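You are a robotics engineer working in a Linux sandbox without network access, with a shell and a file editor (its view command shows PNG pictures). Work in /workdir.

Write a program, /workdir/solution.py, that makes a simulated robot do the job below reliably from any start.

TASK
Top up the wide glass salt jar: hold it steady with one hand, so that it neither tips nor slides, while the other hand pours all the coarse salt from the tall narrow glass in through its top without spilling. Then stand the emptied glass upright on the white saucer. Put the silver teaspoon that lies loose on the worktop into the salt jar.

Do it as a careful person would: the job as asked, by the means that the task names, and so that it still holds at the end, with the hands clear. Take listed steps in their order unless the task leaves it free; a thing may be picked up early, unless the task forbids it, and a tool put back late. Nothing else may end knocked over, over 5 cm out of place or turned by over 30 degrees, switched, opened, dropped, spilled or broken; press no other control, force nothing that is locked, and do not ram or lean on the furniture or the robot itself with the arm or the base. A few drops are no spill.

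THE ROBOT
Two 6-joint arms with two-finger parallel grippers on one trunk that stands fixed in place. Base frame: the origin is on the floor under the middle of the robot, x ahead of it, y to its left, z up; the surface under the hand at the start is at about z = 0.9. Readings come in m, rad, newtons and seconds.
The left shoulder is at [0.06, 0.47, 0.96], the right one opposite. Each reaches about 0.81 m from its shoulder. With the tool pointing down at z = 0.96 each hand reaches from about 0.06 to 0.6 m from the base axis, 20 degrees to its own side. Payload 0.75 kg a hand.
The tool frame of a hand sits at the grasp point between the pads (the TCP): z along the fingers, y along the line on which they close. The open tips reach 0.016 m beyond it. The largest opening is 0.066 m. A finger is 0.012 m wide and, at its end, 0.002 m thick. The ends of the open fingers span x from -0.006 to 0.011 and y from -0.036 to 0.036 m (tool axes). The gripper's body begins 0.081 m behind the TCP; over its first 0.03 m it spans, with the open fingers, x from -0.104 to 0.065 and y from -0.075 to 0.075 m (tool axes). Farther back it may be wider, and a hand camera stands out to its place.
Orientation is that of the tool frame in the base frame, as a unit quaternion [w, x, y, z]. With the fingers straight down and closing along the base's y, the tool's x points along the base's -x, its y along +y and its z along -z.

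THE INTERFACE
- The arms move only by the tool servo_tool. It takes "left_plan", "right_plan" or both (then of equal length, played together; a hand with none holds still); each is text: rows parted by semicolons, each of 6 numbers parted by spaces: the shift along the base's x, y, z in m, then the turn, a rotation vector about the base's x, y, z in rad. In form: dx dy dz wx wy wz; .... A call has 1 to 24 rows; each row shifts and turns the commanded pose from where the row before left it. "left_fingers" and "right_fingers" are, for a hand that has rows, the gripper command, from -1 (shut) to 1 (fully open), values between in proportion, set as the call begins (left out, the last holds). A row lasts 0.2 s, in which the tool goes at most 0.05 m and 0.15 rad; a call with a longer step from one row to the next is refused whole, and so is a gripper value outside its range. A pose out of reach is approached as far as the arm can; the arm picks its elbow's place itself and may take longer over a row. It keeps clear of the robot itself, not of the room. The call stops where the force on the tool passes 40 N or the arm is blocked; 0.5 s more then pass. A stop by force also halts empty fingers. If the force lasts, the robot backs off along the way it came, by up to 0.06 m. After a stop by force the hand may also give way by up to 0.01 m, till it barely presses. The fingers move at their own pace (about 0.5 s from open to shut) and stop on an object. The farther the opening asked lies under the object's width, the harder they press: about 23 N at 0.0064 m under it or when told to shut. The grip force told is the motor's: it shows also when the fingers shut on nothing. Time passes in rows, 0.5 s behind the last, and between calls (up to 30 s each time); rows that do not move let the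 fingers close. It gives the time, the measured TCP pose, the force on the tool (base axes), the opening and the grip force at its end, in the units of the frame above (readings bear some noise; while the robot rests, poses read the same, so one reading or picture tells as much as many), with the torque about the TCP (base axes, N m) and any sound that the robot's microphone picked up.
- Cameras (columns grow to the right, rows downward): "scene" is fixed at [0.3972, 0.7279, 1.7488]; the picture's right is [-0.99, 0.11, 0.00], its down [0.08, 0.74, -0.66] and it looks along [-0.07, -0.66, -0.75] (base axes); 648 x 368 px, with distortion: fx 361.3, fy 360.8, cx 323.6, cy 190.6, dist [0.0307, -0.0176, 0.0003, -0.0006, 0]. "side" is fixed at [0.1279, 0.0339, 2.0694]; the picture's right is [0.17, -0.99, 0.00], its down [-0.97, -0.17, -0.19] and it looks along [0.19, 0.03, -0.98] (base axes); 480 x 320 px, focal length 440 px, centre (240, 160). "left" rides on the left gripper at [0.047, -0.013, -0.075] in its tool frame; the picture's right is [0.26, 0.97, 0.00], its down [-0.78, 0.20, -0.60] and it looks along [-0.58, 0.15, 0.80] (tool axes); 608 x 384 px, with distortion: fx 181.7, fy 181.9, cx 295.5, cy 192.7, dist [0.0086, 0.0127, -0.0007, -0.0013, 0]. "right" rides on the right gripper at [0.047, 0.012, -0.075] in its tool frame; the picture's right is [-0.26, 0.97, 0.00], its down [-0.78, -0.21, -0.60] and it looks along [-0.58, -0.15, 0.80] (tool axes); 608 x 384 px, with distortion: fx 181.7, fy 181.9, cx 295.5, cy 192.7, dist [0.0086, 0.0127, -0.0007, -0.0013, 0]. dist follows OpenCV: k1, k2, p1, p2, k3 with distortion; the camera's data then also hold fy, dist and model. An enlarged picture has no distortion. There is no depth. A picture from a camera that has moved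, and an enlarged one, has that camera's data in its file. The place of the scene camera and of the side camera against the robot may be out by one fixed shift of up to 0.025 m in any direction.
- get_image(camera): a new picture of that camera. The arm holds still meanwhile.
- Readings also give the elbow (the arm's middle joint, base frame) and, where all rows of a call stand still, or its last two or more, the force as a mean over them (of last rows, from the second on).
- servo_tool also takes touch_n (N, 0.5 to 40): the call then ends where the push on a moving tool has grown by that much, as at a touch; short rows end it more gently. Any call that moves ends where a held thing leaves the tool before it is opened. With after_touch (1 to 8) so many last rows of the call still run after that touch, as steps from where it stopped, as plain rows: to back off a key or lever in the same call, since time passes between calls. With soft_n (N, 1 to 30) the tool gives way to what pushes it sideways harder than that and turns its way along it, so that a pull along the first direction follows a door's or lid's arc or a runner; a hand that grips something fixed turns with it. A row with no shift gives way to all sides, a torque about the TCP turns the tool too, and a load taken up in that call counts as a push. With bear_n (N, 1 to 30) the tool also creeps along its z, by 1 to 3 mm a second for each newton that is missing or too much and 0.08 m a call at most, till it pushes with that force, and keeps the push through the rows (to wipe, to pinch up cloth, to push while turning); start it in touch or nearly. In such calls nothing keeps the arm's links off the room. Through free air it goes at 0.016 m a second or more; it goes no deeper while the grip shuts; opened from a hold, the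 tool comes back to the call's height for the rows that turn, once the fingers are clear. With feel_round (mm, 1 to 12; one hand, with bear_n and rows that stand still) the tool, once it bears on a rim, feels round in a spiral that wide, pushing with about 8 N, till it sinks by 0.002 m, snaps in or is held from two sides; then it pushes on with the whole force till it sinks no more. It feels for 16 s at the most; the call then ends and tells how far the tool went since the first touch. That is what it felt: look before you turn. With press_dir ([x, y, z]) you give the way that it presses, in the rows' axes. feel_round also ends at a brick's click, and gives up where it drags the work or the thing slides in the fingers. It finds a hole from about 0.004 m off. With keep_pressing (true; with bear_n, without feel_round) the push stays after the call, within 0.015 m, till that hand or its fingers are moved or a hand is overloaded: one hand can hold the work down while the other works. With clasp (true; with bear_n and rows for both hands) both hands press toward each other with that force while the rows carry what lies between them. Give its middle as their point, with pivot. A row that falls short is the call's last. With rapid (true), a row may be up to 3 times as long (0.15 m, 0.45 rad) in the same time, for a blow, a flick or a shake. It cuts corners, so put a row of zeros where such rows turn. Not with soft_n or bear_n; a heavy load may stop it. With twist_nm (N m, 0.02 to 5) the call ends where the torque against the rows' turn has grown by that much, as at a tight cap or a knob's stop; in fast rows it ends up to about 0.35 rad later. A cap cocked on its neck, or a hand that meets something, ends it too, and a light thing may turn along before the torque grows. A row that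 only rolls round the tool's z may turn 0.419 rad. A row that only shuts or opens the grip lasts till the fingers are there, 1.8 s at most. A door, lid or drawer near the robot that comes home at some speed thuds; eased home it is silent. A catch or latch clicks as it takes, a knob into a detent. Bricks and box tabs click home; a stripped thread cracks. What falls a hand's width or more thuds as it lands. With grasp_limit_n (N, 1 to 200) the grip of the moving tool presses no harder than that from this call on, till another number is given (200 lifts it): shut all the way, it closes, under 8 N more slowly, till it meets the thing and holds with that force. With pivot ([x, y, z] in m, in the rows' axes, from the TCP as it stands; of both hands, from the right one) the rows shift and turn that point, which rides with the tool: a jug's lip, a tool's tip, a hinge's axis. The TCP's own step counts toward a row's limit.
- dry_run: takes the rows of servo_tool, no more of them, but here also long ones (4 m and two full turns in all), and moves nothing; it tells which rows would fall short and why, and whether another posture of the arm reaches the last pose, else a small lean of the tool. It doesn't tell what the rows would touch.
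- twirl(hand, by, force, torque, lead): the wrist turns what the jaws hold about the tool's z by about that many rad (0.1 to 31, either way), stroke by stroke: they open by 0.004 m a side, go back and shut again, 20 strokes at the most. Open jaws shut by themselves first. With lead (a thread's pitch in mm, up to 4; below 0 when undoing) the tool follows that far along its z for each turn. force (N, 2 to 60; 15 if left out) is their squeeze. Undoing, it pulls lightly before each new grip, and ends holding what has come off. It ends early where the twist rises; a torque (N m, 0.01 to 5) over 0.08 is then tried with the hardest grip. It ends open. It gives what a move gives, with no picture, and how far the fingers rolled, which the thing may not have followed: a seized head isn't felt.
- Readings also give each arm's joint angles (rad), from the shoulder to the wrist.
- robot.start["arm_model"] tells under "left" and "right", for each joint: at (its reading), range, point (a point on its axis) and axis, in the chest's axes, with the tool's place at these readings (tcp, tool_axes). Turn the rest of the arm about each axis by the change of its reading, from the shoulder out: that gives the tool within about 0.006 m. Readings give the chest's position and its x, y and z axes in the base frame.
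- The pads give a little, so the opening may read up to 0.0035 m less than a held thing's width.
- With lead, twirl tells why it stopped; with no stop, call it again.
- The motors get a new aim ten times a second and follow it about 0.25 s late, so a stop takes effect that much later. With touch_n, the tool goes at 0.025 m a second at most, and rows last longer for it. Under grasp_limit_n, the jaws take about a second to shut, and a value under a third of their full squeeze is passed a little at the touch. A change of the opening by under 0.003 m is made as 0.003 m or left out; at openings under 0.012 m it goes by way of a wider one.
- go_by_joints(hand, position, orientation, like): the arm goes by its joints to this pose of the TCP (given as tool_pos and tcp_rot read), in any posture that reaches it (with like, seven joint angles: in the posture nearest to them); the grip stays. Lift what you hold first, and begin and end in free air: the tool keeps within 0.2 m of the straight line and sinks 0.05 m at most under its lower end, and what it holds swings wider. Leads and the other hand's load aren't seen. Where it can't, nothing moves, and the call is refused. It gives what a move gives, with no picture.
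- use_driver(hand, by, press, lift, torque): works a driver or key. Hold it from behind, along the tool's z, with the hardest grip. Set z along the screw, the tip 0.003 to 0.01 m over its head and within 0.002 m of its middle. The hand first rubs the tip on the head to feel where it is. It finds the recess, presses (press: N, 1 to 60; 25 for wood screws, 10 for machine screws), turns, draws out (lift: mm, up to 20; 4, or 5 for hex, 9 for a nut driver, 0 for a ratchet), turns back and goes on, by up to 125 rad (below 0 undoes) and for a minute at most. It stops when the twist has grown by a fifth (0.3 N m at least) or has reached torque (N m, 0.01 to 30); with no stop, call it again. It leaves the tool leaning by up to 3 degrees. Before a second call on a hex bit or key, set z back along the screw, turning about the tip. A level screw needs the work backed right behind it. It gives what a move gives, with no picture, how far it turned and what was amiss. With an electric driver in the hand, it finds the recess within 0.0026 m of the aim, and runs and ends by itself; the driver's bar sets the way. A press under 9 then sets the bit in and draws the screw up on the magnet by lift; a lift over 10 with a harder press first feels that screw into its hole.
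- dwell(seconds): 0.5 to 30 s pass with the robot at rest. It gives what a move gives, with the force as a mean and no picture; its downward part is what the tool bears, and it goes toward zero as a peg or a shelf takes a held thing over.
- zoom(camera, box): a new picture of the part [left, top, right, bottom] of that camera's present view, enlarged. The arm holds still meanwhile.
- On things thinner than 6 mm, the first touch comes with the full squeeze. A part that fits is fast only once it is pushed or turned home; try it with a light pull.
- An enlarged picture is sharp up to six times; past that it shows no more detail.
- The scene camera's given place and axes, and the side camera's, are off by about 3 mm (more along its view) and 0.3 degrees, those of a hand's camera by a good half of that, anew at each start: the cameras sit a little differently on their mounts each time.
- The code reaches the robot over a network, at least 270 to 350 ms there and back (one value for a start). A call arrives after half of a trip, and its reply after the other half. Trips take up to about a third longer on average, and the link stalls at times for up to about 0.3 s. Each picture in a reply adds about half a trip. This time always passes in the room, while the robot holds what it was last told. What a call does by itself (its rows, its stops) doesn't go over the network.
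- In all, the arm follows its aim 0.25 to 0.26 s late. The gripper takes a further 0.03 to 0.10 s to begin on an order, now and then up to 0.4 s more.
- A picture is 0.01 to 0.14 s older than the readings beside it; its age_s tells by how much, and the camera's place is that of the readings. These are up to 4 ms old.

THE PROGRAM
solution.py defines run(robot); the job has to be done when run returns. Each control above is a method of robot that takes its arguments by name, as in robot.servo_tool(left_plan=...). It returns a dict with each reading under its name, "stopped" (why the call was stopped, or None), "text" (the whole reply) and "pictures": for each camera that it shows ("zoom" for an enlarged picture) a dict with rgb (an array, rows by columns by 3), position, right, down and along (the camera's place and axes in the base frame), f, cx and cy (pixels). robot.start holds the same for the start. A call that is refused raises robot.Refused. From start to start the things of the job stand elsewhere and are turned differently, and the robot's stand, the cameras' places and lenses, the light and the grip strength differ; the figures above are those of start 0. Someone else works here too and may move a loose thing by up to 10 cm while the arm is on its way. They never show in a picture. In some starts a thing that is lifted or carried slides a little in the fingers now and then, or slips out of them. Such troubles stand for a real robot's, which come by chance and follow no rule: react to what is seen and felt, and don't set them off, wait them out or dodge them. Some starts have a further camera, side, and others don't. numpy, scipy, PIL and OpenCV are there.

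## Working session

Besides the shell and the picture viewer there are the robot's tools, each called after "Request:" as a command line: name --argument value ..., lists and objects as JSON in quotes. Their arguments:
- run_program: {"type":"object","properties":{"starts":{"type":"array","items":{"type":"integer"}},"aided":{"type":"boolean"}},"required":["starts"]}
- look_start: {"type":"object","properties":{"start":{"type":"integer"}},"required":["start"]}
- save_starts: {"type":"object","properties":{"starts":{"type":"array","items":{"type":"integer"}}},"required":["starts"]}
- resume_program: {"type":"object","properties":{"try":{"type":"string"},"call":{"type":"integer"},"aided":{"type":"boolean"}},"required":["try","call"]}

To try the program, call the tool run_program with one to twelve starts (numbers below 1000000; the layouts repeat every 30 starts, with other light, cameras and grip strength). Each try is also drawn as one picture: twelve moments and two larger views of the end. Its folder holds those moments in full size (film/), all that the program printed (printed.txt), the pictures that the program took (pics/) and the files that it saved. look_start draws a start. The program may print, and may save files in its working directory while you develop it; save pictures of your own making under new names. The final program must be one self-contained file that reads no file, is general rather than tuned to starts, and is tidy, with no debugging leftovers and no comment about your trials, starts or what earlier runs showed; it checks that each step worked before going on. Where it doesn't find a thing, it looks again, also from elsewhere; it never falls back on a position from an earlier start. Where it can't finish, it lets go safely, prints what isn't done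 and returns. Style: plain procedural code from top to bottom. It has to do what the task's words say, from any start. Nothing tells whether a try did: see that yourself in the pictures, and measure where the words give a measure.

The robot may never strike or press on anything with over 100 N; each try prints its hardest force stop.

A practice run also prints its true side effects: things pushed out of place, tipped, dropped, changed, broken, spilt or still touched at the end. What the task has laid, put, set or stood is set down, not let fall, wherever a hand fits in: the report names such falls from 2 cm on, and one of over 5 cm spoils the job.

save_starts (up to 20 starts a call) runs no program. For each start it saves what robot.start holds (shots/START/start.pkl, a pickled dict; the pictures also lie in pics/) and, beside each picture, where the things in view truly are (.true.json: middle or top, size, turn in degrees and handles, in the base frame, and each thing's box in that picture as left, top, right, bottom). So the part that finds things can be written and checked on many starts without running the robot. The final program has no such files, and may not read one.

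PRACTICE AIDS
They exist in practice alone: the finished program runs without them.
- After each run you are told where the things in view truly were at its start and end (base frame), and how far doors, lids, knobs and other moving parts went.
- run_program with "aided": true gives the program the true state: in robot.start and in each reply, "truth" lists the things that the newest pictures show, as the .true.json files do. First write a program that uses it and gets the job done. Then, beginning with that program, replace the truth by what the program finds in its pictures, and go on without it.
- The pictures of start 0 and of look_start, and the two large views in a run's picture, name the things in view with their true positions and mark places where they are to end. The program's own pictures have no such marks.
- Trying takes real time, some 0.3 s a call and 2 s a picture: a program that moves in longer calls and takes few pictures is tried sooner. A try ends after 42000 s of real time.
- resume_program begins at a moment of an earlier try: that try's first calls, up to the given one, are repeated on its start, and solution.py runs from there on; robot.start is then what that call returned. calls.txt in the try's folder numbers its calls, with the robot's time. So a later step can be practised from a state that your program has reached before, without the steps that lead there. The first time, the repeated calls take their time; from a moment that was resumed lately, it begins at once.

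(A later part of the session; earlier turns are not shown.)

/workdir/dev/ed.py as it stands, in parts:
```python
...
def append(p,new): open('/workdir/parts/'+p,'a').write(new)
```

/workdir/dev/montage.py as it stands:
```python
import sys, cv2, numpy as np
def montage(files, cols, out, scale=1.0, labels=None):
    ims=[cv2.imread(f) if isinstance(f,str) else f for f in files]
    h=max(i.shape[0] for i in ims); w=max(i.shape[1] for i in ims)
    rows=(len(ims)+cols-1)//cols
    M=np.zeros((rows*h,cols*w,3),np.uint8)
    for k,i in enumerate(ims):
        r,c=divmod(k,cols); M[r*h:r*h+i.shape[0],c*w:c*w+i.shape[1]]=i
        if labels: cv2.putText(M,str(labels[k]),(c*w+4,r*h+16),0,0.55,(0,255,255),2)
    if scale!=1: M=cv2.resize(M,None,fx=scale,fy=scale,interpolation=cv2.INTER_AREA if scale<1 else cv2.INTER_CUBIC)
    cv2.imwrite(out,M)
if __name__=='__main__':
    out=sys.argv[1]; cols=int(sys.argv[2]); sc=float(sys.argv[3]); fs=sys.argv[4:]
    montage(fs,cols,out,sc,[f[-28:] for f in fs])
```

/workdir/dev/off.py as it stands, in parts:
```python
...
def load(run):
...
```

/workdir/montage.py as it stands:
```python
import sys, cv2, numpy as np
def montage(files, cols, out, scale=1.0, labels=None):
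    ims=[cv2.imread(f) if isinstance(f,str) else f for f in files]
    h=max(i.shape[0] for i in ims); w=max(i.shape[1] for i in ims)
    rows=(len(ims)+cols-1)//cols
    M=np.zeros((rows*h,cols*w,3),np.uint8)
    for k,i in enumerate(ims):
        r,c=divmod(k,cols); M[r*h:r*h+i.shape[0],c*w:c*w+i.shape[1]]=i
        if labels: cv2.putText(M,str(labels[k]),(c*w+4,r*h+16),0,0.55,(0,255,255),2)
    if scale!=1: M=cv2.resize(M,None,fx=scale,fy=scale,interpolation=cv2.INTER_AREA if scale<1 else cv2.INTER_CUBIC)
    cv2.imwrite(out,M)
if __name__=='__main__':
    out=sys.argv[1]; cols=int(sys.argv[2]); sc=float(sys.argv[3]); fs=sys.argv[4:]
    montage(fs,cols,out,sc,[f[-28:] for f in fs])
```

```bash
cd /workdir; ls runs/038_start200; cut -c1-110 runs/038_start200/calls.txt | sed -n '185,410p' | awk '{printf "%s\n",$0}' | cut -c1-70 | head -120
```

```text
calls.txt
film
film.png
pics
printed.txt
solution.py
185 452.1 s servo_tool
186 456.4 s servo_tool
187 456.7 s get_image
188 457.3 s get_image
189 457.8 s zoom
190 458.3 s zoom
191 460.2 s servo_tool
192 461.9 s servo_tool
193 464.9 s servo_tool
194 467.8 s servo_tool
195 469.4 s servo_tool
196 472.9 s servo_tool
197 477.8 s servo_tool
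198 482.0 s servo_tool
199 482.4 s get_image
200 482.9 s zoom
201 483.4 s zoom
202 489.4 s servo_tool
203 489.8 s zoom
204 490.3 s zoom
205 491.6 s zoom
206 492.1 s zoom
207 508.2 s dwell
208 508.5 s zoom
209 509.1 s zoom
210 525.1 s dwell
211 525.4 s zoom
212 526.0 s zoom
213 542.0 s dwell
214 542.3 s zoom
215 542.9 s zoom
216 558.9 s dwell
217 559.2 s zoom
218 559.7 s zoom
219 575.8 s dwell
220 576.1 s zoom
221 576.6 s zoom
222 592.7 s dwell
223 593.0 s zoom
224 593.5 s zoom
225 609.5 s dwell
226 609.9 s zoom
227 610.4 s zoom
228 626.4 s dwell
229 626.8 s zoom
230 627.3 s zoom
231 643.3 s dwell
232 643.7 s zoom
233 644.2 s zoom
234 660.2 s dwell
235 660.6 s zoom
236 661.1 s zoom
237 661.6 s get_image
238 662.1 s get_image
239 662.7 s zoom
240 663.2 s zoom
241 669.5 s servo_tool
242 669.9 s get_image
243 670.4 s zoom
244 670.9 s zoom
245 676.8 s servo_tool
246 677.2 s zoom
247 677.7 s zoom
248 679.0 s zoom
249 679.5 s zoom
250 695.5 s dwell
251 695.9 s zoom
252 696.4 s zoom
253 712.4 s dwell
254 712.8 s zoom
255 713.3 s zoom
256 729.3 s dwell
257 729.7 s zoom
258 730.2 s zoom
259 746.4 s dwell
260 746.7 s zoom
261 747.2 s zoom
262 763.3 s dwell
263 763.6 s zoom
264 764.1 s zoom
265 780.1 s dwell
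266 780.5 s zoom
267 781.0 s zoom
268 797.0 s dwell
269 797.4 s zoom
270 798.0 s zoom
271 814.0 s dwell
272 814.4 s zoom
273 814.9 s zoom
274 830.9 s dwell
275 831.3 s zoom
276 831.8 s zoom
277 847.8 s dwell
278 848.1 s zoom
279 848.7 s zoom
280 849.2 s get_image
281 849.7 s get_image
282 850.2 s zoom
283 850.8 s zoom
284 857.1 s servo_tool
285 857.5 s get_image
286 858.0 s zoom
287 858.5 s zoom
288 864.3 s servo_tool
289 864.7 s zoom
290 865.3 s zoom
291 866.5 s zoom
292 867.1 s zoom
293 883.1 s dwell
294 883.4 s zoom
295 883.9 s zoom
296 900.0 s dwell
297 900.3 s zoom
298 900.8 s zoom
299 916.9 s dwell
300 917.2 s zoom
301 917.8 s zoom
302 933.8 s dwell
303 934.1 s zoom
304 934.6 s zoom
```

View /workdir/runs/038_start200/film.png

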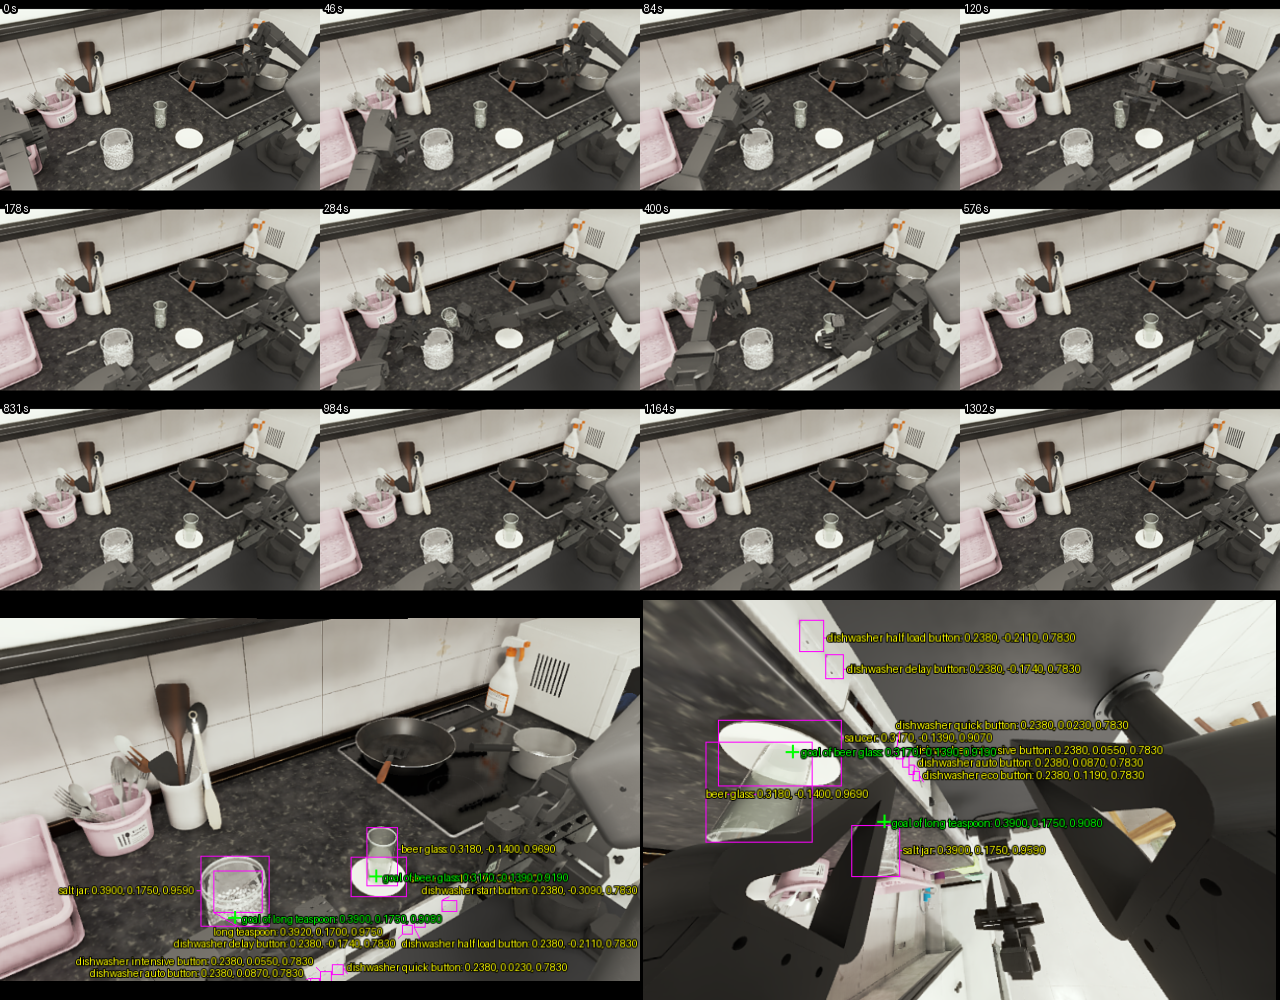

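```bash
cd /workdir; cat > dev/al.py <<'E'
import sys,glob,cv2,numpy as np,json
run=sys.argv[1]
C=[l.split() for l in open('/workdir/runs/%s/calls.txt'%run)]
P=sorted(glob.glob('/workdir/runs/%s/pics/*.png'%run),key=lambda f:int(f.split('/')[-1].split('_')[0]))
Z=[f for f in P if f.endswith('zoom.png')]
def L(f): return cv2.imread(f).astype(np.float32).mean(-1)
last={}
out=[]
for f in Z:
    j=json.load(open(f[:-4]+'.json')); key=(round(j['position'][2],1),round(j['f']),round(j['cx']),round(j['cy']))
    if key in last:
        a,b=L(last[key]),L(f)
        if a.shape==b.shape:
            c=a-b; c=np.abs(cv2.GaussianBlur(c,(0,0),1.5)-cv2.GaussianBlur(c,(0,0),8))
            print(f.split('/')[-1],key[0],a.shape,'%.1f med %.2f gain %.3f'%(np.percentile(c,99.8)/np.median(c),np.median(c),a.mean()/b.mean()))
            out.append((f,a,b,c))
    last[key]=f
sel=[out[int(i)] for i in sys.argv[2:]]
if sel:
    rows=[]
    for f,a,b,c in sel:
        r=np.hstack([a,b,np.clip(c*40,0,255)]); rows.append(cv2.resize(r,(1500,int(1500*r.shape[0]/r.shape[1]))))
    cv2.imwrite('/workdir/v/m1.png',np.vstack(rows))
E
python3 dev/al.py 038_start200 -1 -2 -20 -21 | tail -100 | awk '{printf "%s | ", $0; if(NR%2==0) print ""}'
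```

```text
107_zoom.png 1.7 (372, 648) 93.7 med 0.99 gain 1.008 | 108_zoom.png 2.0 (320, 480) 104.7 med 0.75 gain 1.001 | 
155_zoom.png 1.7 (372, 648) 83.5 med 1.06 gain 1.038 | 156_zoom.png 2.0 (320, 480) 124.8 med 0.61 gain 1.008 | 
175_zoom.png 1.7 (372, 648) 137.6 med 0.58 gain 1.010 | 176_zoom.png 2.0 (320, 480) 129.2 med 0.49 gain 1.004 | 
194_zoom.png 1.7 (372, 648) 214.6 med 0.41 gain 1.011 | 195_zoom.png 2.0 (320, 480) 112.0 med 0.34 gain 1.001 | 
205_zoom.png 1.7 (372, 648) 110.9 med 0.79 gain 0.956 | 206_zoom.png 2.0 (320, 480) 151.7 med 0.56 gain 0.989 | 
240_zoom.png 1.7 (372, 648) 151.7 med 0.54 gain 0.937 | 241_zoom.png 2.0 (320, 480) 98.9 med 0.39 gain 0.988 | 
246_zoom.png 1.7 (372, 648) 109.9 med 0.36 gain 0.999 | 247_zoom.png 2.0 (320, 480) 4.9 med 0.25 gain 0.999 | 
249_zoom.png 1.7 (372, 648) 59.7 med 0.34 gain 1.000 | 250_zoom.png 2.0 (320, 480) 4.9 med 0.25 gain 1.000 | 
253_zoom.png 1.7 (372, 648) 44.8 med 0.33 gain 1.000 | 254_zoom.png 2.0 (320, 480) 4.8 med 0.25 gain 1.000 | 
256_zoom.png 1.7 (372, 648) 35.8 med 0.32 gain 1.000 | 257_zoom.png 2.0 (320, 480) 4.6 med 0.25 gain 1.000 | 
260_zoom.png 1.7 (372, 648) 26.2 med 0.31 gain 1.000 | 261_zoom.png 2.0 (320, 480) 4.6 med 0.25 gain 1.000 | 
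263_zoom.png 1.7 (372, 648) 21.4 med 0.31 gain 1.000 | 264_zoom.png 2.0 (320, 480) 4.6 med 0.25 gain 1.000 | 
267_zoom.png 1.7 (372, 648) 17.8 med 0.30 gain 1.000 | 268_zoom.png 2.0 (320, 480) 4.6 med 0.25 gain 1.000 | 
270_zoom.png 1.7 (372, 648) 14.9 med 0.30 gain 1.000 | 271_zoom.png 2.0 (320, 480) 4.7 med 0.24 gain 1.000 | 
274_zoom.png 1.7 (372, 648) 11.6 med 0.29 gain 1.000 | 275_zoom.png 2.0 (320, 480) 4.5 med 0.25 gain 1.000 | 
277_zoom.png 1.7 (372, 648) 9.4 med 0.29 gain 1.000 | 278_zoom.png 2.0 (320, 480) 4.6 med 0.25 gain 1.000 | 
281_zoom.png 1.7 (372, 648) 155.0 med 0.31 gain 0.999 | 282_zoom.png 2.0 (320, 480) 29.6 med 0.26 gain 1.000 | 
285_zoom.png 1.7 (372, 648) 152.5 med 0.53 gain 1.067 | 286_zoom.png 2.0 (320, 480) 102.3 med 0.39 gain 1.010 | 
288_zoom.png 1.7 (372, 648) 148.9 med 0.54 gain 0.939 | 289_zoom.png 2.0 (320, 480) 95.9 med 0.39 gain 0.990 | 
291_zoom.png 1.7 (372, 648) 153.5 med 0.41 gain 1.003 | 292_zoom.png 2.0 (320, 480) 37.6 med 0.30 gain 1.001 | 
294_zoom.png 1.7 (372, 648) 88.5 med 0.35 gain 0.999 | 295_zoom.png 2.0 (320, 480) 4.7 med 0.25 gain 1.000 | 
297_zoom.png 1.7 (372, 648) 50.6 med 0.33 gain 0.999 | 298_zoom.png 2.0 (320, 480) 4.7 med 0.25 gain 1.000 | 
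301_zoom.png 1.7 (372, 648) 46.4 med 0.33 gain 1.000 | 302_zoom.png 2.0 (320, 480) 4.6 med 0.25 gain 1.000 | 
304_zoom.png 1.7 (372, 648) 32.5 med 0.32 gain 1.000 | 305_zoom.png 2.0 (320, 480) 4.6 med 0.25 gain 1.000 | 
307_zoom.png 1.7 (372, 648) 26.0 med 0.32 gain 1.000 | 308_zoom.png 2.0 (320, 480) 4.6 med 0.25 gain 1.000 | 
311_zoom.png 1.7 (372, 648) 20.7 med 0.31 gain 1.000 | 312_zoom.png 2.0 (320, 480) 4.7 med 0.25 gain 1.000 | 
314_zoom.png 1.7 (372, 648) 18.7 med 0.30 gain 1.000 | 315_zoom.png 2.0 (320, 480) 4.5 med 0.26 gain 1.000 | 
317_zoom.png 1.7 (372, 648) 15.4 med 0.30 gain 1.000 | 318_zoom.png 2.0 (320, 480) 4.7 med 0.25 gain 1.000 | 
321_zoom.png 1.7 (372, 648) 14.4 med 0.30 gain 1.000 | 322_zoom.png 2.0 (320, 480) 4.6 med 0.25 gain 1.000 | 
324_zoom.png 1.7 (372, 648) 10.1 med 0.29 gain 1.000 | 325_zoom.png 2.0 (320, 480) 4.6 med 0.25 gain 1.000 | 
328_zoom.png 1.7 (372, 648) 152.4 med 0.31 gain 0.999 | 329_zoom.png 2.0 (320, 480) 35.8 med 0.27 gain 1.000 | 
332_zoom.png 1.7 (372, 648) 152.4 med 0.54 gain 1.065 | 333_zoom.png 2.0 (320, 480) 100.4 med 0.39 gain 1.012 | 
335_zoom.png 1.7 (372, 648) 152.3 med 0.55 gain 0.940 | 336_zoom.png 2.0 (320, 480) 96.3 med 0.39 gain 0.988 | 
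337_zoom.png 1.7 (372, 648) 138.3 med 0.40 gain 1.002 | 338_zoom.png 2.0 (320, 480) 39.1 med 0.29 gain 1.001 | 
341_zoom.png 1.7 (372, 648) 157.1 med 0.38 gain 0.998 | 342_zoom.png 2.0 (320, 480) 5.6 med 0.26 gain 0.999 | 
344_zoom.png 1.7 (372, 648) 70.1 med 0.33 gain 0.999 | 345_zoom.png 2.0 (320, 480) 5.1 med 0.26 gain 1.000 | 
347_zoom.png 1.7 (372, 648) 52.2 med 0.33 gain 1.000 | 348_zoom.png 2.0 (320, 480) 4.6 med 0.26 gain 1.000 | 
351_zoom.png 1.7 (372, 648) 43.0 med 0.33 gain 1.000 | 352_zoom.png 2.0 (320, 480) 4.6 med 0.25 gain 1.000 | 
354_zoom.png 1.7 (372, 648) 33.5 med 0.32 gain 1.000 | 355_zoom.png 2.0 (320, 480) 4.7 med 0.25 gain 1.000 | 
357_zoom.png 1.7 (372, 648) 26.4 med 0.31 gain 1.000 | 358_zoom.png 2.0 (320, 480) 4.6 med 0.25 gain 1.000 | 
361_zoom.png 1.7 (372, 648) 21.4 med 0.31 gain 1.000 | 362_zoom.png 2.0 (320, 480) 4.6 med 0.25 gain 1.000 | 
364_zoom.png 1.7 (372, 648) 17.6 med 0.30 gain 1.000 | 365_zoom.png 2.0 (320, 480) 4.6 med 0.25 gain 1.000 | 
367_zoom.png 1.7 (372, 648) 72.8 med 0.35 gain 1.001 | 368_zoom.png 2.0 (320, 480) 5.0 med 0.25 gain 1.000 | 
370_zoom.png 1.7 (372, 648) 18.0 med 0.30 gain 1.000 | 371_zoom.png 2.0 (320, 480) 4.7 med 0.24 gain 1.000 | 
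419_zoom.png 1.7 (372, 648) 10.3 med 0.28 gain 1.000 | 420_zoom.png 2.0 (320, 480) 9.8 med 0.25 gain 1.000 | 
454_zoom.png 1.7 (372, 648) 136.6 med 0.32 gain 1.001 | 455_zoom.png 1.7 (372, 648) 165.0 med 0.32 gain 1.000 | 
456_zoom.png 1.7 (372, 648) 177.8 med 0.33 gain 1.000 | 457_zoom.png 2.0 (320, 480) 91.0 med 0.27 gain 1.000 | 
458_zoom.png 2.0 (320, 480) 19.7 med 0.28 gain 1.008 | 459_zoom.png 2.0 (320, 480) 219.8 med 0.30 gain 1.001 | [ WARN:0@3.402] global loadsave.cpp:1063 imwrite_ Unsupported depth image for selected encoder is fallbacked to CV_8U.
```

View /workdir/v/m1.png

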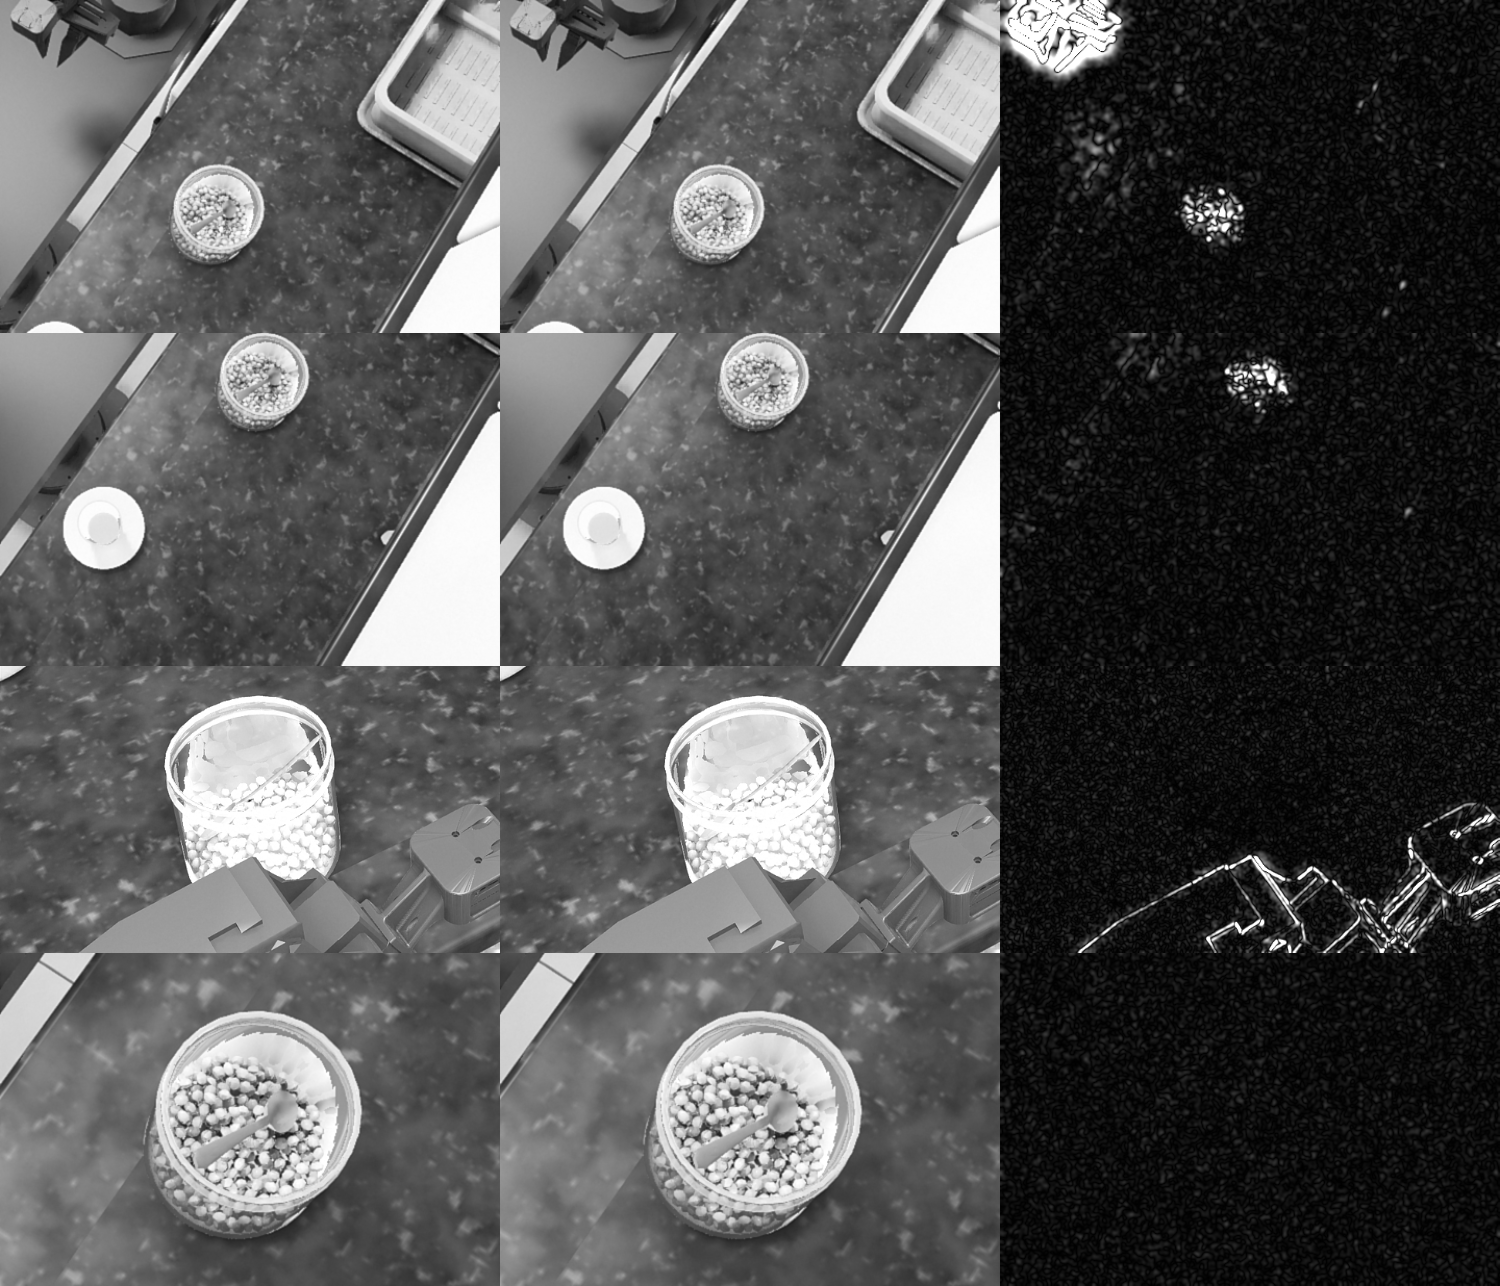

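```bash
cd /workdir; for s in 200 201 202 203 204 205 206 207 208 209 210 211; do echo -n "$s: dwells $(grep -c dwell runs/038_start$s/calls.txt) first at "; grep -m1 dwell runs/038_start$s/calls.txt; done; for s in 204 207; do python3 dev/al.py 038_start$s | tail -16 | awk '{printf "%s | ", $0; if(NR%2==0) print ""}'; echo; done;  python3 dev/al.py 038_start211 -3 -4 -11 -12 | tail -14 | awk '{printf "%s | ", $0; if(NR%2==0) print ""}'; cat dev/off.py; ls runs/035_start136 runs/036_start136
```

```text
200: dwells 30 first at 207 508.2 s dwell
201: dwells 1 first at 198 476.2 s dwell
202: dwells 1 first at 213 494.8 s dwell
203: dwells 1 first at 206 490.3 s dwell
204: dwells 1 first at 221 534.9 s dwell
205: dwells 1 first at 201 503.7 s dwell
206: dwells 1 first at 203 504.2 s dwell
207: dwells 6 first at 215 519.9 s dwell
208: dwells 1 first at 197 475.2 s dwell
209: dwells 1 first at 208 497.3 s dwell
210: dwells 1 first at 203 486.5 s dwell
211: dwells 30 first at 209 517.2 s dwell
108_zoom.png 1.7 (372, 648) 71.0 med 1.29 gain 1.059 | 109_zoom.png 2.0 (320, 480) 126.5 med 0.41 gain 1.009 | 
158_zoom.png 2.0 (320, 480) 165.6 med 0.42 gain 1.001 | 179_zoom.png 1.7 (372, 648) 120.7 med 0.77 gain 0.997 | 
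180_zoom.png 2.0 (320, 480) 197.1 med 0.30 gain 0.999 | 196_zoom.png 1.7 (372, 648) 143.5 med 0.65 gain 1.002 | 
197_zoom.png 2.0 (320, 480) 234.6 med 0.25 gain 0.999 | 208_zoom.png 2.0 (320, 480) 175.1 med 0.48 gain 1.017 | 
219_zoom.png 1.7 (372, 648) 125.1 med 0.72 gain 1.003 | 220_zoom.png 2.0 (320, 480) 282.6 med 0.24 gain 1.000 | 
255_zoom.png 1.7 (372, 648) 104.9 med 0.82 gain 0.983 | 256_zoom.png 2.0 (320, 480) 54.5 med 0.37 gain 1.027 | 
261_zoom.png 1.7 (372, 648) 4.9 med 0.48 gain 1.000 | 262_zoom.png 2.0 (320, 480) 4.8 med 0.18 gain 1.000 | 

207_zoom.png 1.8 (372, 648) 230.2 med 0.27 gain 1.003 | 208_zoom.png 2.0 (320, 480) 243.5 med 0.25 gain 1.000 | 
249_zoom.png 1.8 (372, 648) 164.0 med 0.41 gain 1.029 | 250_zoom.png 2.0 (320, 480) 186.5 med 0.36 gain 0.988 | 
255_zoom.png 1.8 (372, 648) 64.9 med 0.22 gain 1.001 | 256_zoom.png 2.0 (320, 480) 5.0 med 0.20 gain 1.000 | 
258_zoom.png 1.8 (372, 648) 28.9 med 0.21 gain 1.000 | 259_zoom.png 2.0 (320, 480) 4.7 med 0.20 gain 1.000 | 
262_zoom.png 1.8 (372, 648) 15.6 med 0.21 gain 1.000 | 263_zoom.png 2.0 (320, 480) 4.8 med 0.20 gain 1.000 | 
265_zoom.png 1.8 (372, 648) 11.2 med 0.21 gain 1.000 | 266_zoom.png 2.0 (320, 480) 4.7 med 0.20 gain 1.000 | 
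269_zoom.png 1.8 (372, 648) 8.3 med 0.21 gain 1.000 | 270_zoom.png 2.0 (320, 480) 4.7 med 0.20 gain 1.000 | 
272_zoom.png 1.8 (372, 648) 6.5 med 0.21 gain 1.000 | 273_zoom.png 2.0 (320, 480) 4.6 med 0.20 gain 1.000 | 

353_zoom.png 1.7 (372, 648) 60.9 med 0.30 gain 1.000 | 354_zoom.png 2.0 (320, 480) 4.7 med 0.69 gain 1.000 | 
357_zoom.png 1.7 (372, 648) 41.8 med 0.29 gain 1.000 | 358_zoom.png 2.0 (320, 480) 4.6 med 0.69 gain 1.000 | 
360_zoom.png 1.7 (372, 648) 28.6 med 0.29 gain 1.000 | 361_zoom.png 2.0 (320, 480) 4.6 med 0.69 gain 1.000 | 
363_zoom.png 1.7 (372, 648) 19.7 med 0.29 gain 1.000 | 364_zoom.png 2.0 (320, 480) 4.6 med 0.69 gain 1.000 | 
367_zoom.png 1.7 (372, 648) 14.3 med 0.29 gain 1.000 | 368_zoom.png 2.0 (320, 480) 4.5 med 0.69 gain 1.000 | 
370_zoom.png 1.7 (372, 648) 10.2 med 0.29 gain 1.000 | 371_zoom.png 2.0 (320, 480) 4.6 med 0.69 gain 1.000 | 
373_zoom.png 1.7 (372, 648) 7.1 med 0.28 gain 1.000 | 374_zoom.png 2.0 (320, 480) 4.6 med 0.69 gain 1.000 | 
import pickle, sys, glob, time
sys.path.insert(0,'/workdir')
src=''.join(open(f).read() for f in sorted(glob.glob('/workdir/parts/*.py')))
open('/tmp/parts_all.py','w').write(src)
exec(compile(src,'/tmp/parts_all.py','exec'))
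from montage import montage
np.set_printoptions(precision=2,suppress=True,linewidth=200)
NAMES={'salt jar':'jar','beer glass':'glass','saucer':'saucer','long teaspoon':'spoon'}
class R_: pass
def load(run):
    if not run.startswith('/'): run='/workdir/runs/'+run.split('/')[-1]
    L=pickle.load(open(run+'/log.pkl','rb'))
    world=new_world(L[0][2])
    shots={}; T={}
    for i,e in enumerate(L):
        n,k,r=e[:3]
        if 'time' in r: take_readings(world,r)
        T={**T,**{NAMES[t['name']]:t for t in r.get('truth',[]) if t['name'] in NAMES}}
        for c,p in r.get('pictures',{}).items():
            s=make_shot(world,k.get('camera',c),p); s['rgb']=np.asarray(p['rgb']); s['zoomed']=c=='zoom'; s['truth']=T; s['snap']=e[3]; s['index']=i
            shots[i if i else c]=s
    if 'calibration' in L[-1][3]: world['calibration']=L[-1][3]['calibration']
    return L,world,shots
def ring(c,r,z,n=48):
    return np.r_[c[:2],0]+r*heading_vector(np.arange(n)*2*np.pi/n)+z*UP
def dots(im,shot,pose,P,col,sc):
    for u in to_pixels(shot,pose,np.asarray(P)):
        if u[0]>-100: cv2.circle(im,tuple(np.rint(((u+0.5)*sc-0.5)*16).astype(int)),12,col,-1,cv2.LINE_AA,4)
def canvas(shot,sc=1,gam=0.7):
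    im=np.ascontiguousarray((255*(shot['rgb'][...,::-1]/255.)**gam).astype(np.uint8))
    return cv2.resize(im,None,fx=sc,fy=sc,interpolation=cv2.INTER_CUBIC)
def overlay(world,shot,sc=1,gam=0.7):
    im=canvas(shot,sc,gam); pose=camera_pose(world,shot)
    for k,t in shot['truth'].items():
        c=np.array(t['centre'])
        if k=='jar': P=np.vstack([ring(c,0.061,c[2]+0.06),ring(c,0.063,c[2]-0.059)])
        if k=='glass': P=np.vstack([ring(c,0.031,c[2]+0.0625,24),ring(c,0.026,c[2]-0.0625,24)])
        if k=='saucer': P=ring(c,0.062,c[2]+0.007)
        if k=='spoon': P=c+np.linspace(-0.0675,0.0675,10)[:,None]*heading_vector(np.array(t['yaw']*DEG))
        dots(im,shot,pose,P,(0,0,255),sc)
    for h in HANDS:
        _,_,p,R=forward(world['arm'][h],shot['joints'][h]+world['calibration'][OFFSETS[h]]); g=shot['opening'][h]/2+0.001
        dots(im,shot,pose,carry_points((p,R),np.array([[x,s*g,0.016] for x in (-0.004,0.007) for s in (-1,1)])),(0,255,0),sc)
    return im
runs/035_start136:
calls.txt
film
film.png
pics
printed.txt
solution.py

runs/036_start136:
calls.txt
film
film.png
pics
printed.txt
solution.py[ WARN:0@2.719] global loadsave.cpp:1063 imwrite_ Unsupported depth image for selected encoder is fallbacked to CV_8U.
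```

View /workdir/v/m1.png

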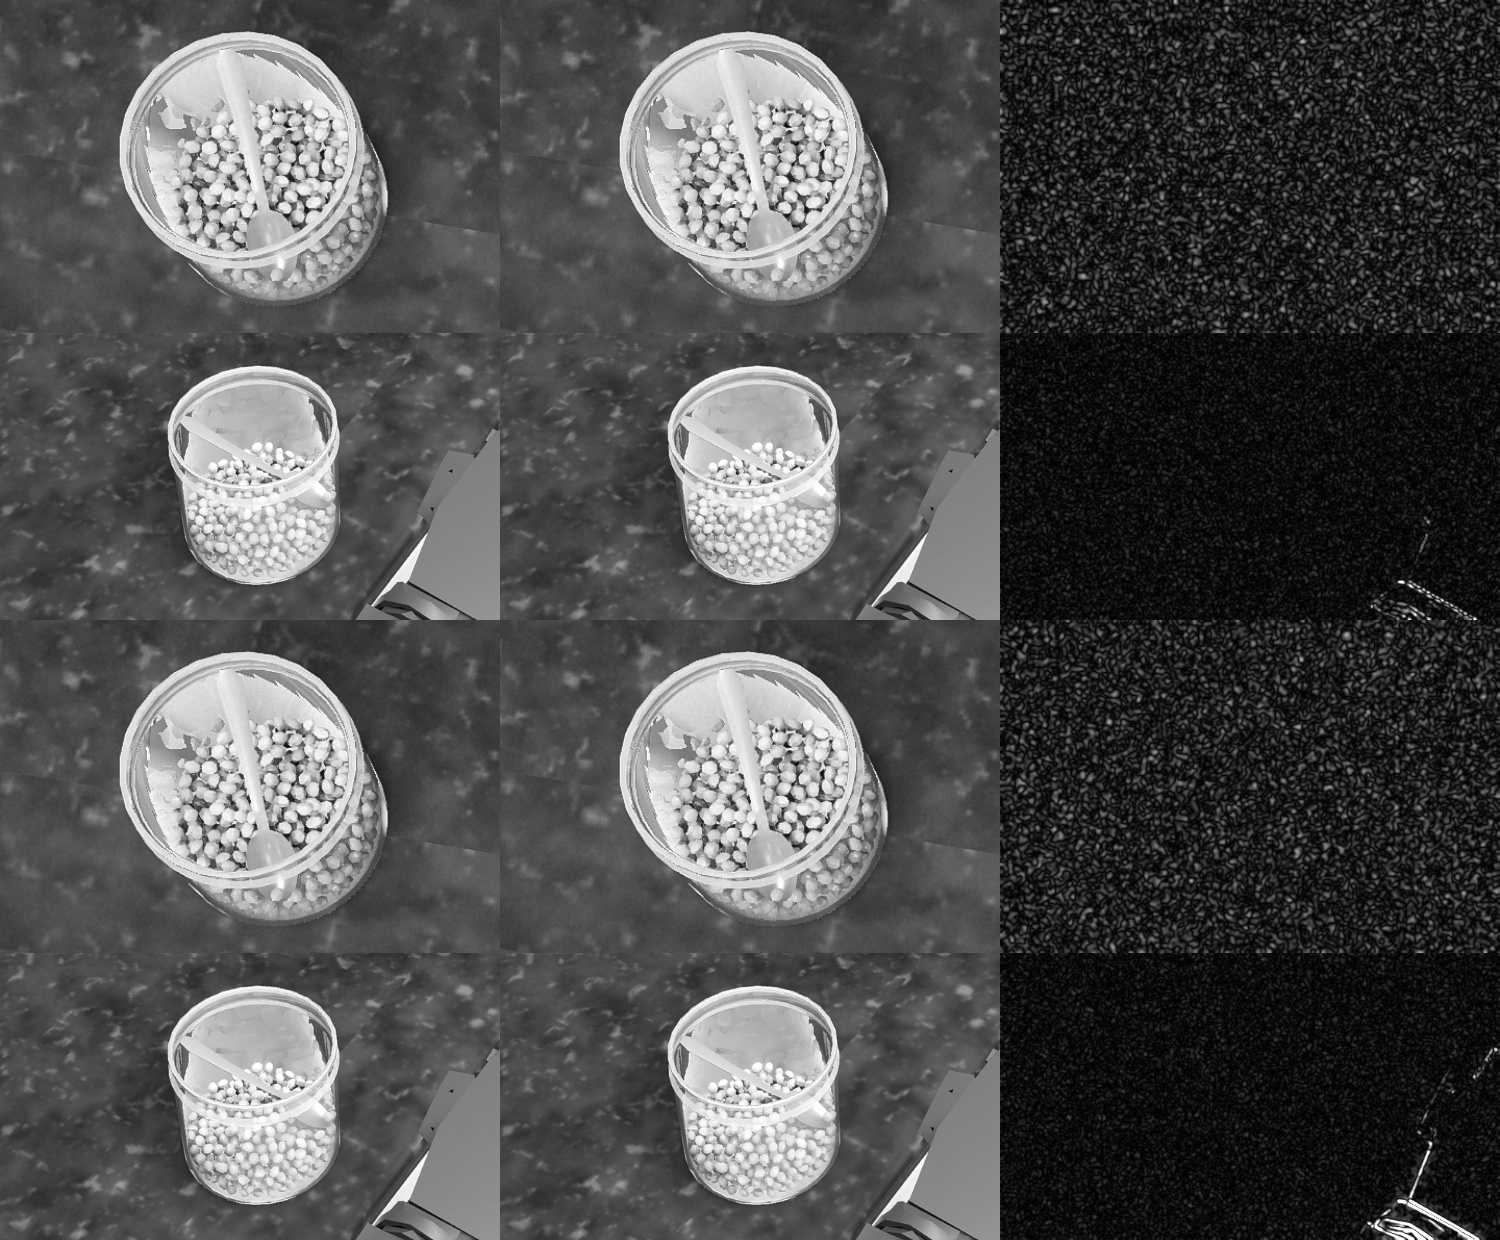

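```bash
cd /workdir; for r in 035_start136 036_start136; do echo $r; tail -12 runs/$r/calls.txt | tr '\n' ';'; echo; cat runs/$r/printed.txt | head -40; done; diff <(sed -n 1,2000p runs/036_start136/solution.py) runs/037_start136/solution.py | head -70
```

```text
035_start136
197 461.7 s servo_tool;198 463.8 s servo_tool;199 467.3 s servo_tool;200 472.2 s servo_tool;201 476.7 s servo_tool;202 477.0 s get_image;203 477.5 s zoom;204 478.0 s zoom;205 483.7 s servo_tool;206 484.0 s zoom;207 484.5 s zoom;208 485.0 s get_image;
Traceback (most recent call last):
  File "solution.py", line 6, in run
    print(r["time"], {k: v for k, v in t.items() if k not in ("name", "box")})
          ~^^^^^^^^
KeyError: 'time'
036_start136
228 510.5 s zoom;229 515.5 s dwell;230 515.8 s zoom;231 520.8 s dwell;232 521.1 s zoom;233 526.1 s dwell;234 526.5 s zoom;235 531.5 s dwell;236 531.8 s zoom;237 536.8 s dwell;238 537.2 s zoom;239 542.2 s dwell;
0 {'centre': [0.437, 0.049, 0.974], 'size': [0.135, 0.028, 0.009], 'yaw': 95.0, 'tilt': 40, 'foot_top_z': [0.927, 1.021]}
486.5 {'centre': [0.437, 0.05, 0.974], 'size': [0.135, 0.028, 0.009], 'yaw': 95.0, 'tilt': 39, 'foot_top_z': [0.927, 1.021]}
488.4 {'centre': [0.437, 0.05, 0.974], 'size': [0.135, 0.028, 0.009], 'yaw': 95.0, 'tilt': 39, 'foot_top_z': [0.927, 1.021]}
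490.3 {'centre': [0.437, 0.05, 0.973], 'size': [0.135, 0.028, 0.009], 'yaw': 95.0, 'tilt': 39, 'foot_top_z': [0.927, 1.02]}
492.1 {'centre': [0.437, 0.05, 0.973], 'size': [0.135, 0.028, 0.009], 'yaw': 95.0, 'tilt': 39, 'foot_top_z': [0.927, 1.02]}
494.0 {'centre': [0.437, 0.05, 0.973], 'size': [0.135, 0.028, 0.009], 'yaw': 95.0, 'tilt': 39, 'foot_top_z': [0.926, 1.019]}
495.8 {'centre': [0.437, 0.051, 0.973], 'size': [0.135, 0.028, 0.009], 'yaw': 95.0, 'tilt': 39, 'foot_top_z': [0.926, 1.019]}
497.6 {'centre': [0.437, 0.051, 0.972], 'size': [0.135, 0.028, 0.009], 'yaw': 95.0, 'tilt': 39, 'foot_top_z': [0.926, 1.018]}
499.5 {'centre': [0.437, 0.051, 0.972], 'size': [0.135, 0.028, 0.009], 'yaw': 95.0, 'tilt': 39, 'foot_top_z': [0.926, 1.018]}
504.9 {'centre': [0.437, 0.051, 0.971], 'size': [0.135, 0.028, 0.009], 'yaw': 95.0, 'tilt': 38, 'foot_top_z': [0.925, 1.016]}
510.2 {'centre': [0.438, 0.051, 0.968], 'size': [0.135, 0.028, 0.009], 'yaw': 96.0, 'tilt': 37, 'foot_top_z': [0.924, 1.013]}
515.5 {'centre': [0.438, 0.051, 0.968], 'size': [0.135, 0.028, 0.009], 'yaw': 96.0, 'tilt': 37, 'foot_top_z': [0.924, 1.013]}
520.8 {'centre': [0.438, 0.051, 0.968], 'size': [0.135, 0.028, 0.009], 'yaw': 96.0, 'tilt': 37, 'foot_top_z': [0.924, 1.013]}
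526.1 {'centre': [0.438, 0.051, 0.968], 'size': [0.135, 0.028, 0.009], 'yaw': 96.0, 'tilt': 37, 'foot_top_z': [0.924, 1.013]}
531.5 {'centre': [0.438, 0.051, 0.968], 'size': [0.135, 0.028, 0.009], 'yaw': 96.0, 'tilt': 37, 'foot_top_z': [0.924, 1.013]}
536.8 {'centre': [0.438, 0.051, 0.968], 'size': [0.135, 0.028, 0.009], 'yaw': 96.0, 'tilt': 37, 'foot_top_z': [0.924, 1.013]}
0a1,1733
> """Top up the salt jar, stand the emptied glass on the saucer, put the teaspoon into the jar.
> 
> Lengths are in metres and angles in radians, in the robot's base frame.  A pose is a pair
> (position, axes).  The dict `world` holds all that the program has found out so far.
> """
> import itertools
> 
> import cv2
> import numpy as np
> from scipy import ndimage
> from scipy.spatial import cKDTree
> from scipy.spatial.transform import Rotation
> 
> TOP = 0.9                                   # height of the worktop
> HANDS = ("left", "right")
> UP = np.array([0.0, 0.0, 1.0])
> DEG = np.pi / 180
> 
> 
> # ---------------------------------------------------------------- arm geometry
> 
> def about(axis, angle):
>     """Rotation matrices about the coordinate axis 0, 1 or 2."""
>     angle = np.asarray(angle, float)
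>     i, j = (axis + 1) % 3, (axis + 2) % 3
>     turn = np.zeros(angle.shape + (3, 3))
>     turn[..., axis, axis] = 1
>     turn[..., i, i] = turn[..., j, j] = np.cos(angle)
>     turn[..., j, i] = np.sin(angle)
>     turn[..., i, j] = -np.sin(angle)
>     return turn
> 
> 
> def from_rotvec(vector):
>     return Rotation.from_rotvec(vector).as_matrix()
> 
> 
> def to_rotvec(turn):
>     return Rotation.from_matrix(turn).as_rotvec()
> 
> 
> def heading_vector(angle):
>     return np.stack([np.cos(angle), np.sin(angle), np.zeros_like(angle)], -1)
> 
> 
> def combinations(*choices):
>     """One row for each way of taking a value from every list."""
>     return np.stack(np.meshgrid(*choices), -1).reshape(-1, len(choices))
> 
> 
> def tool_axes(heading, pitch, roll=0.0):
>     """Axes of a tool that points along `heading`, `pitch` below the level."""
>     return about(2, heading) @ about(1, np.pi / 2 + pitch) @ about(2, roll)
> 
> 
> def read_arm(start, hand):
>     """Link lengths, joint senses and ranges of one arm, from the robot's own model."""
>     model = start["arm_model"][hand]
>     used = [i for i, (low, high) in enumerate(model["range"]) if high > low]
>     point = np.array(model["point"])[used] + start["chest position"]
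>     tcp = np.array(model["tcp"]) + start["chest position"]
>     upper, fore = point[2] - point[1], point[4] - point[2]
>     sense = np.ones(6)
>     sense[[0, 3, 5]] = np.sign(model["axis"][0][2])
>     return {"used": used, "sense": sense, "shoulder": point[1],
>             "upper": np.linalg.norm(upper), "fore": np.linalg.norm(fore),
>             "hand": np.linalg.norm(tcp - point[4]),
>             "bend": np.arctan2(upper[0], upper[2]) - model["at"][1],
>             "range": np.sort(np.array(model["range"])[used] * sense[:, None], axis=1)}
```

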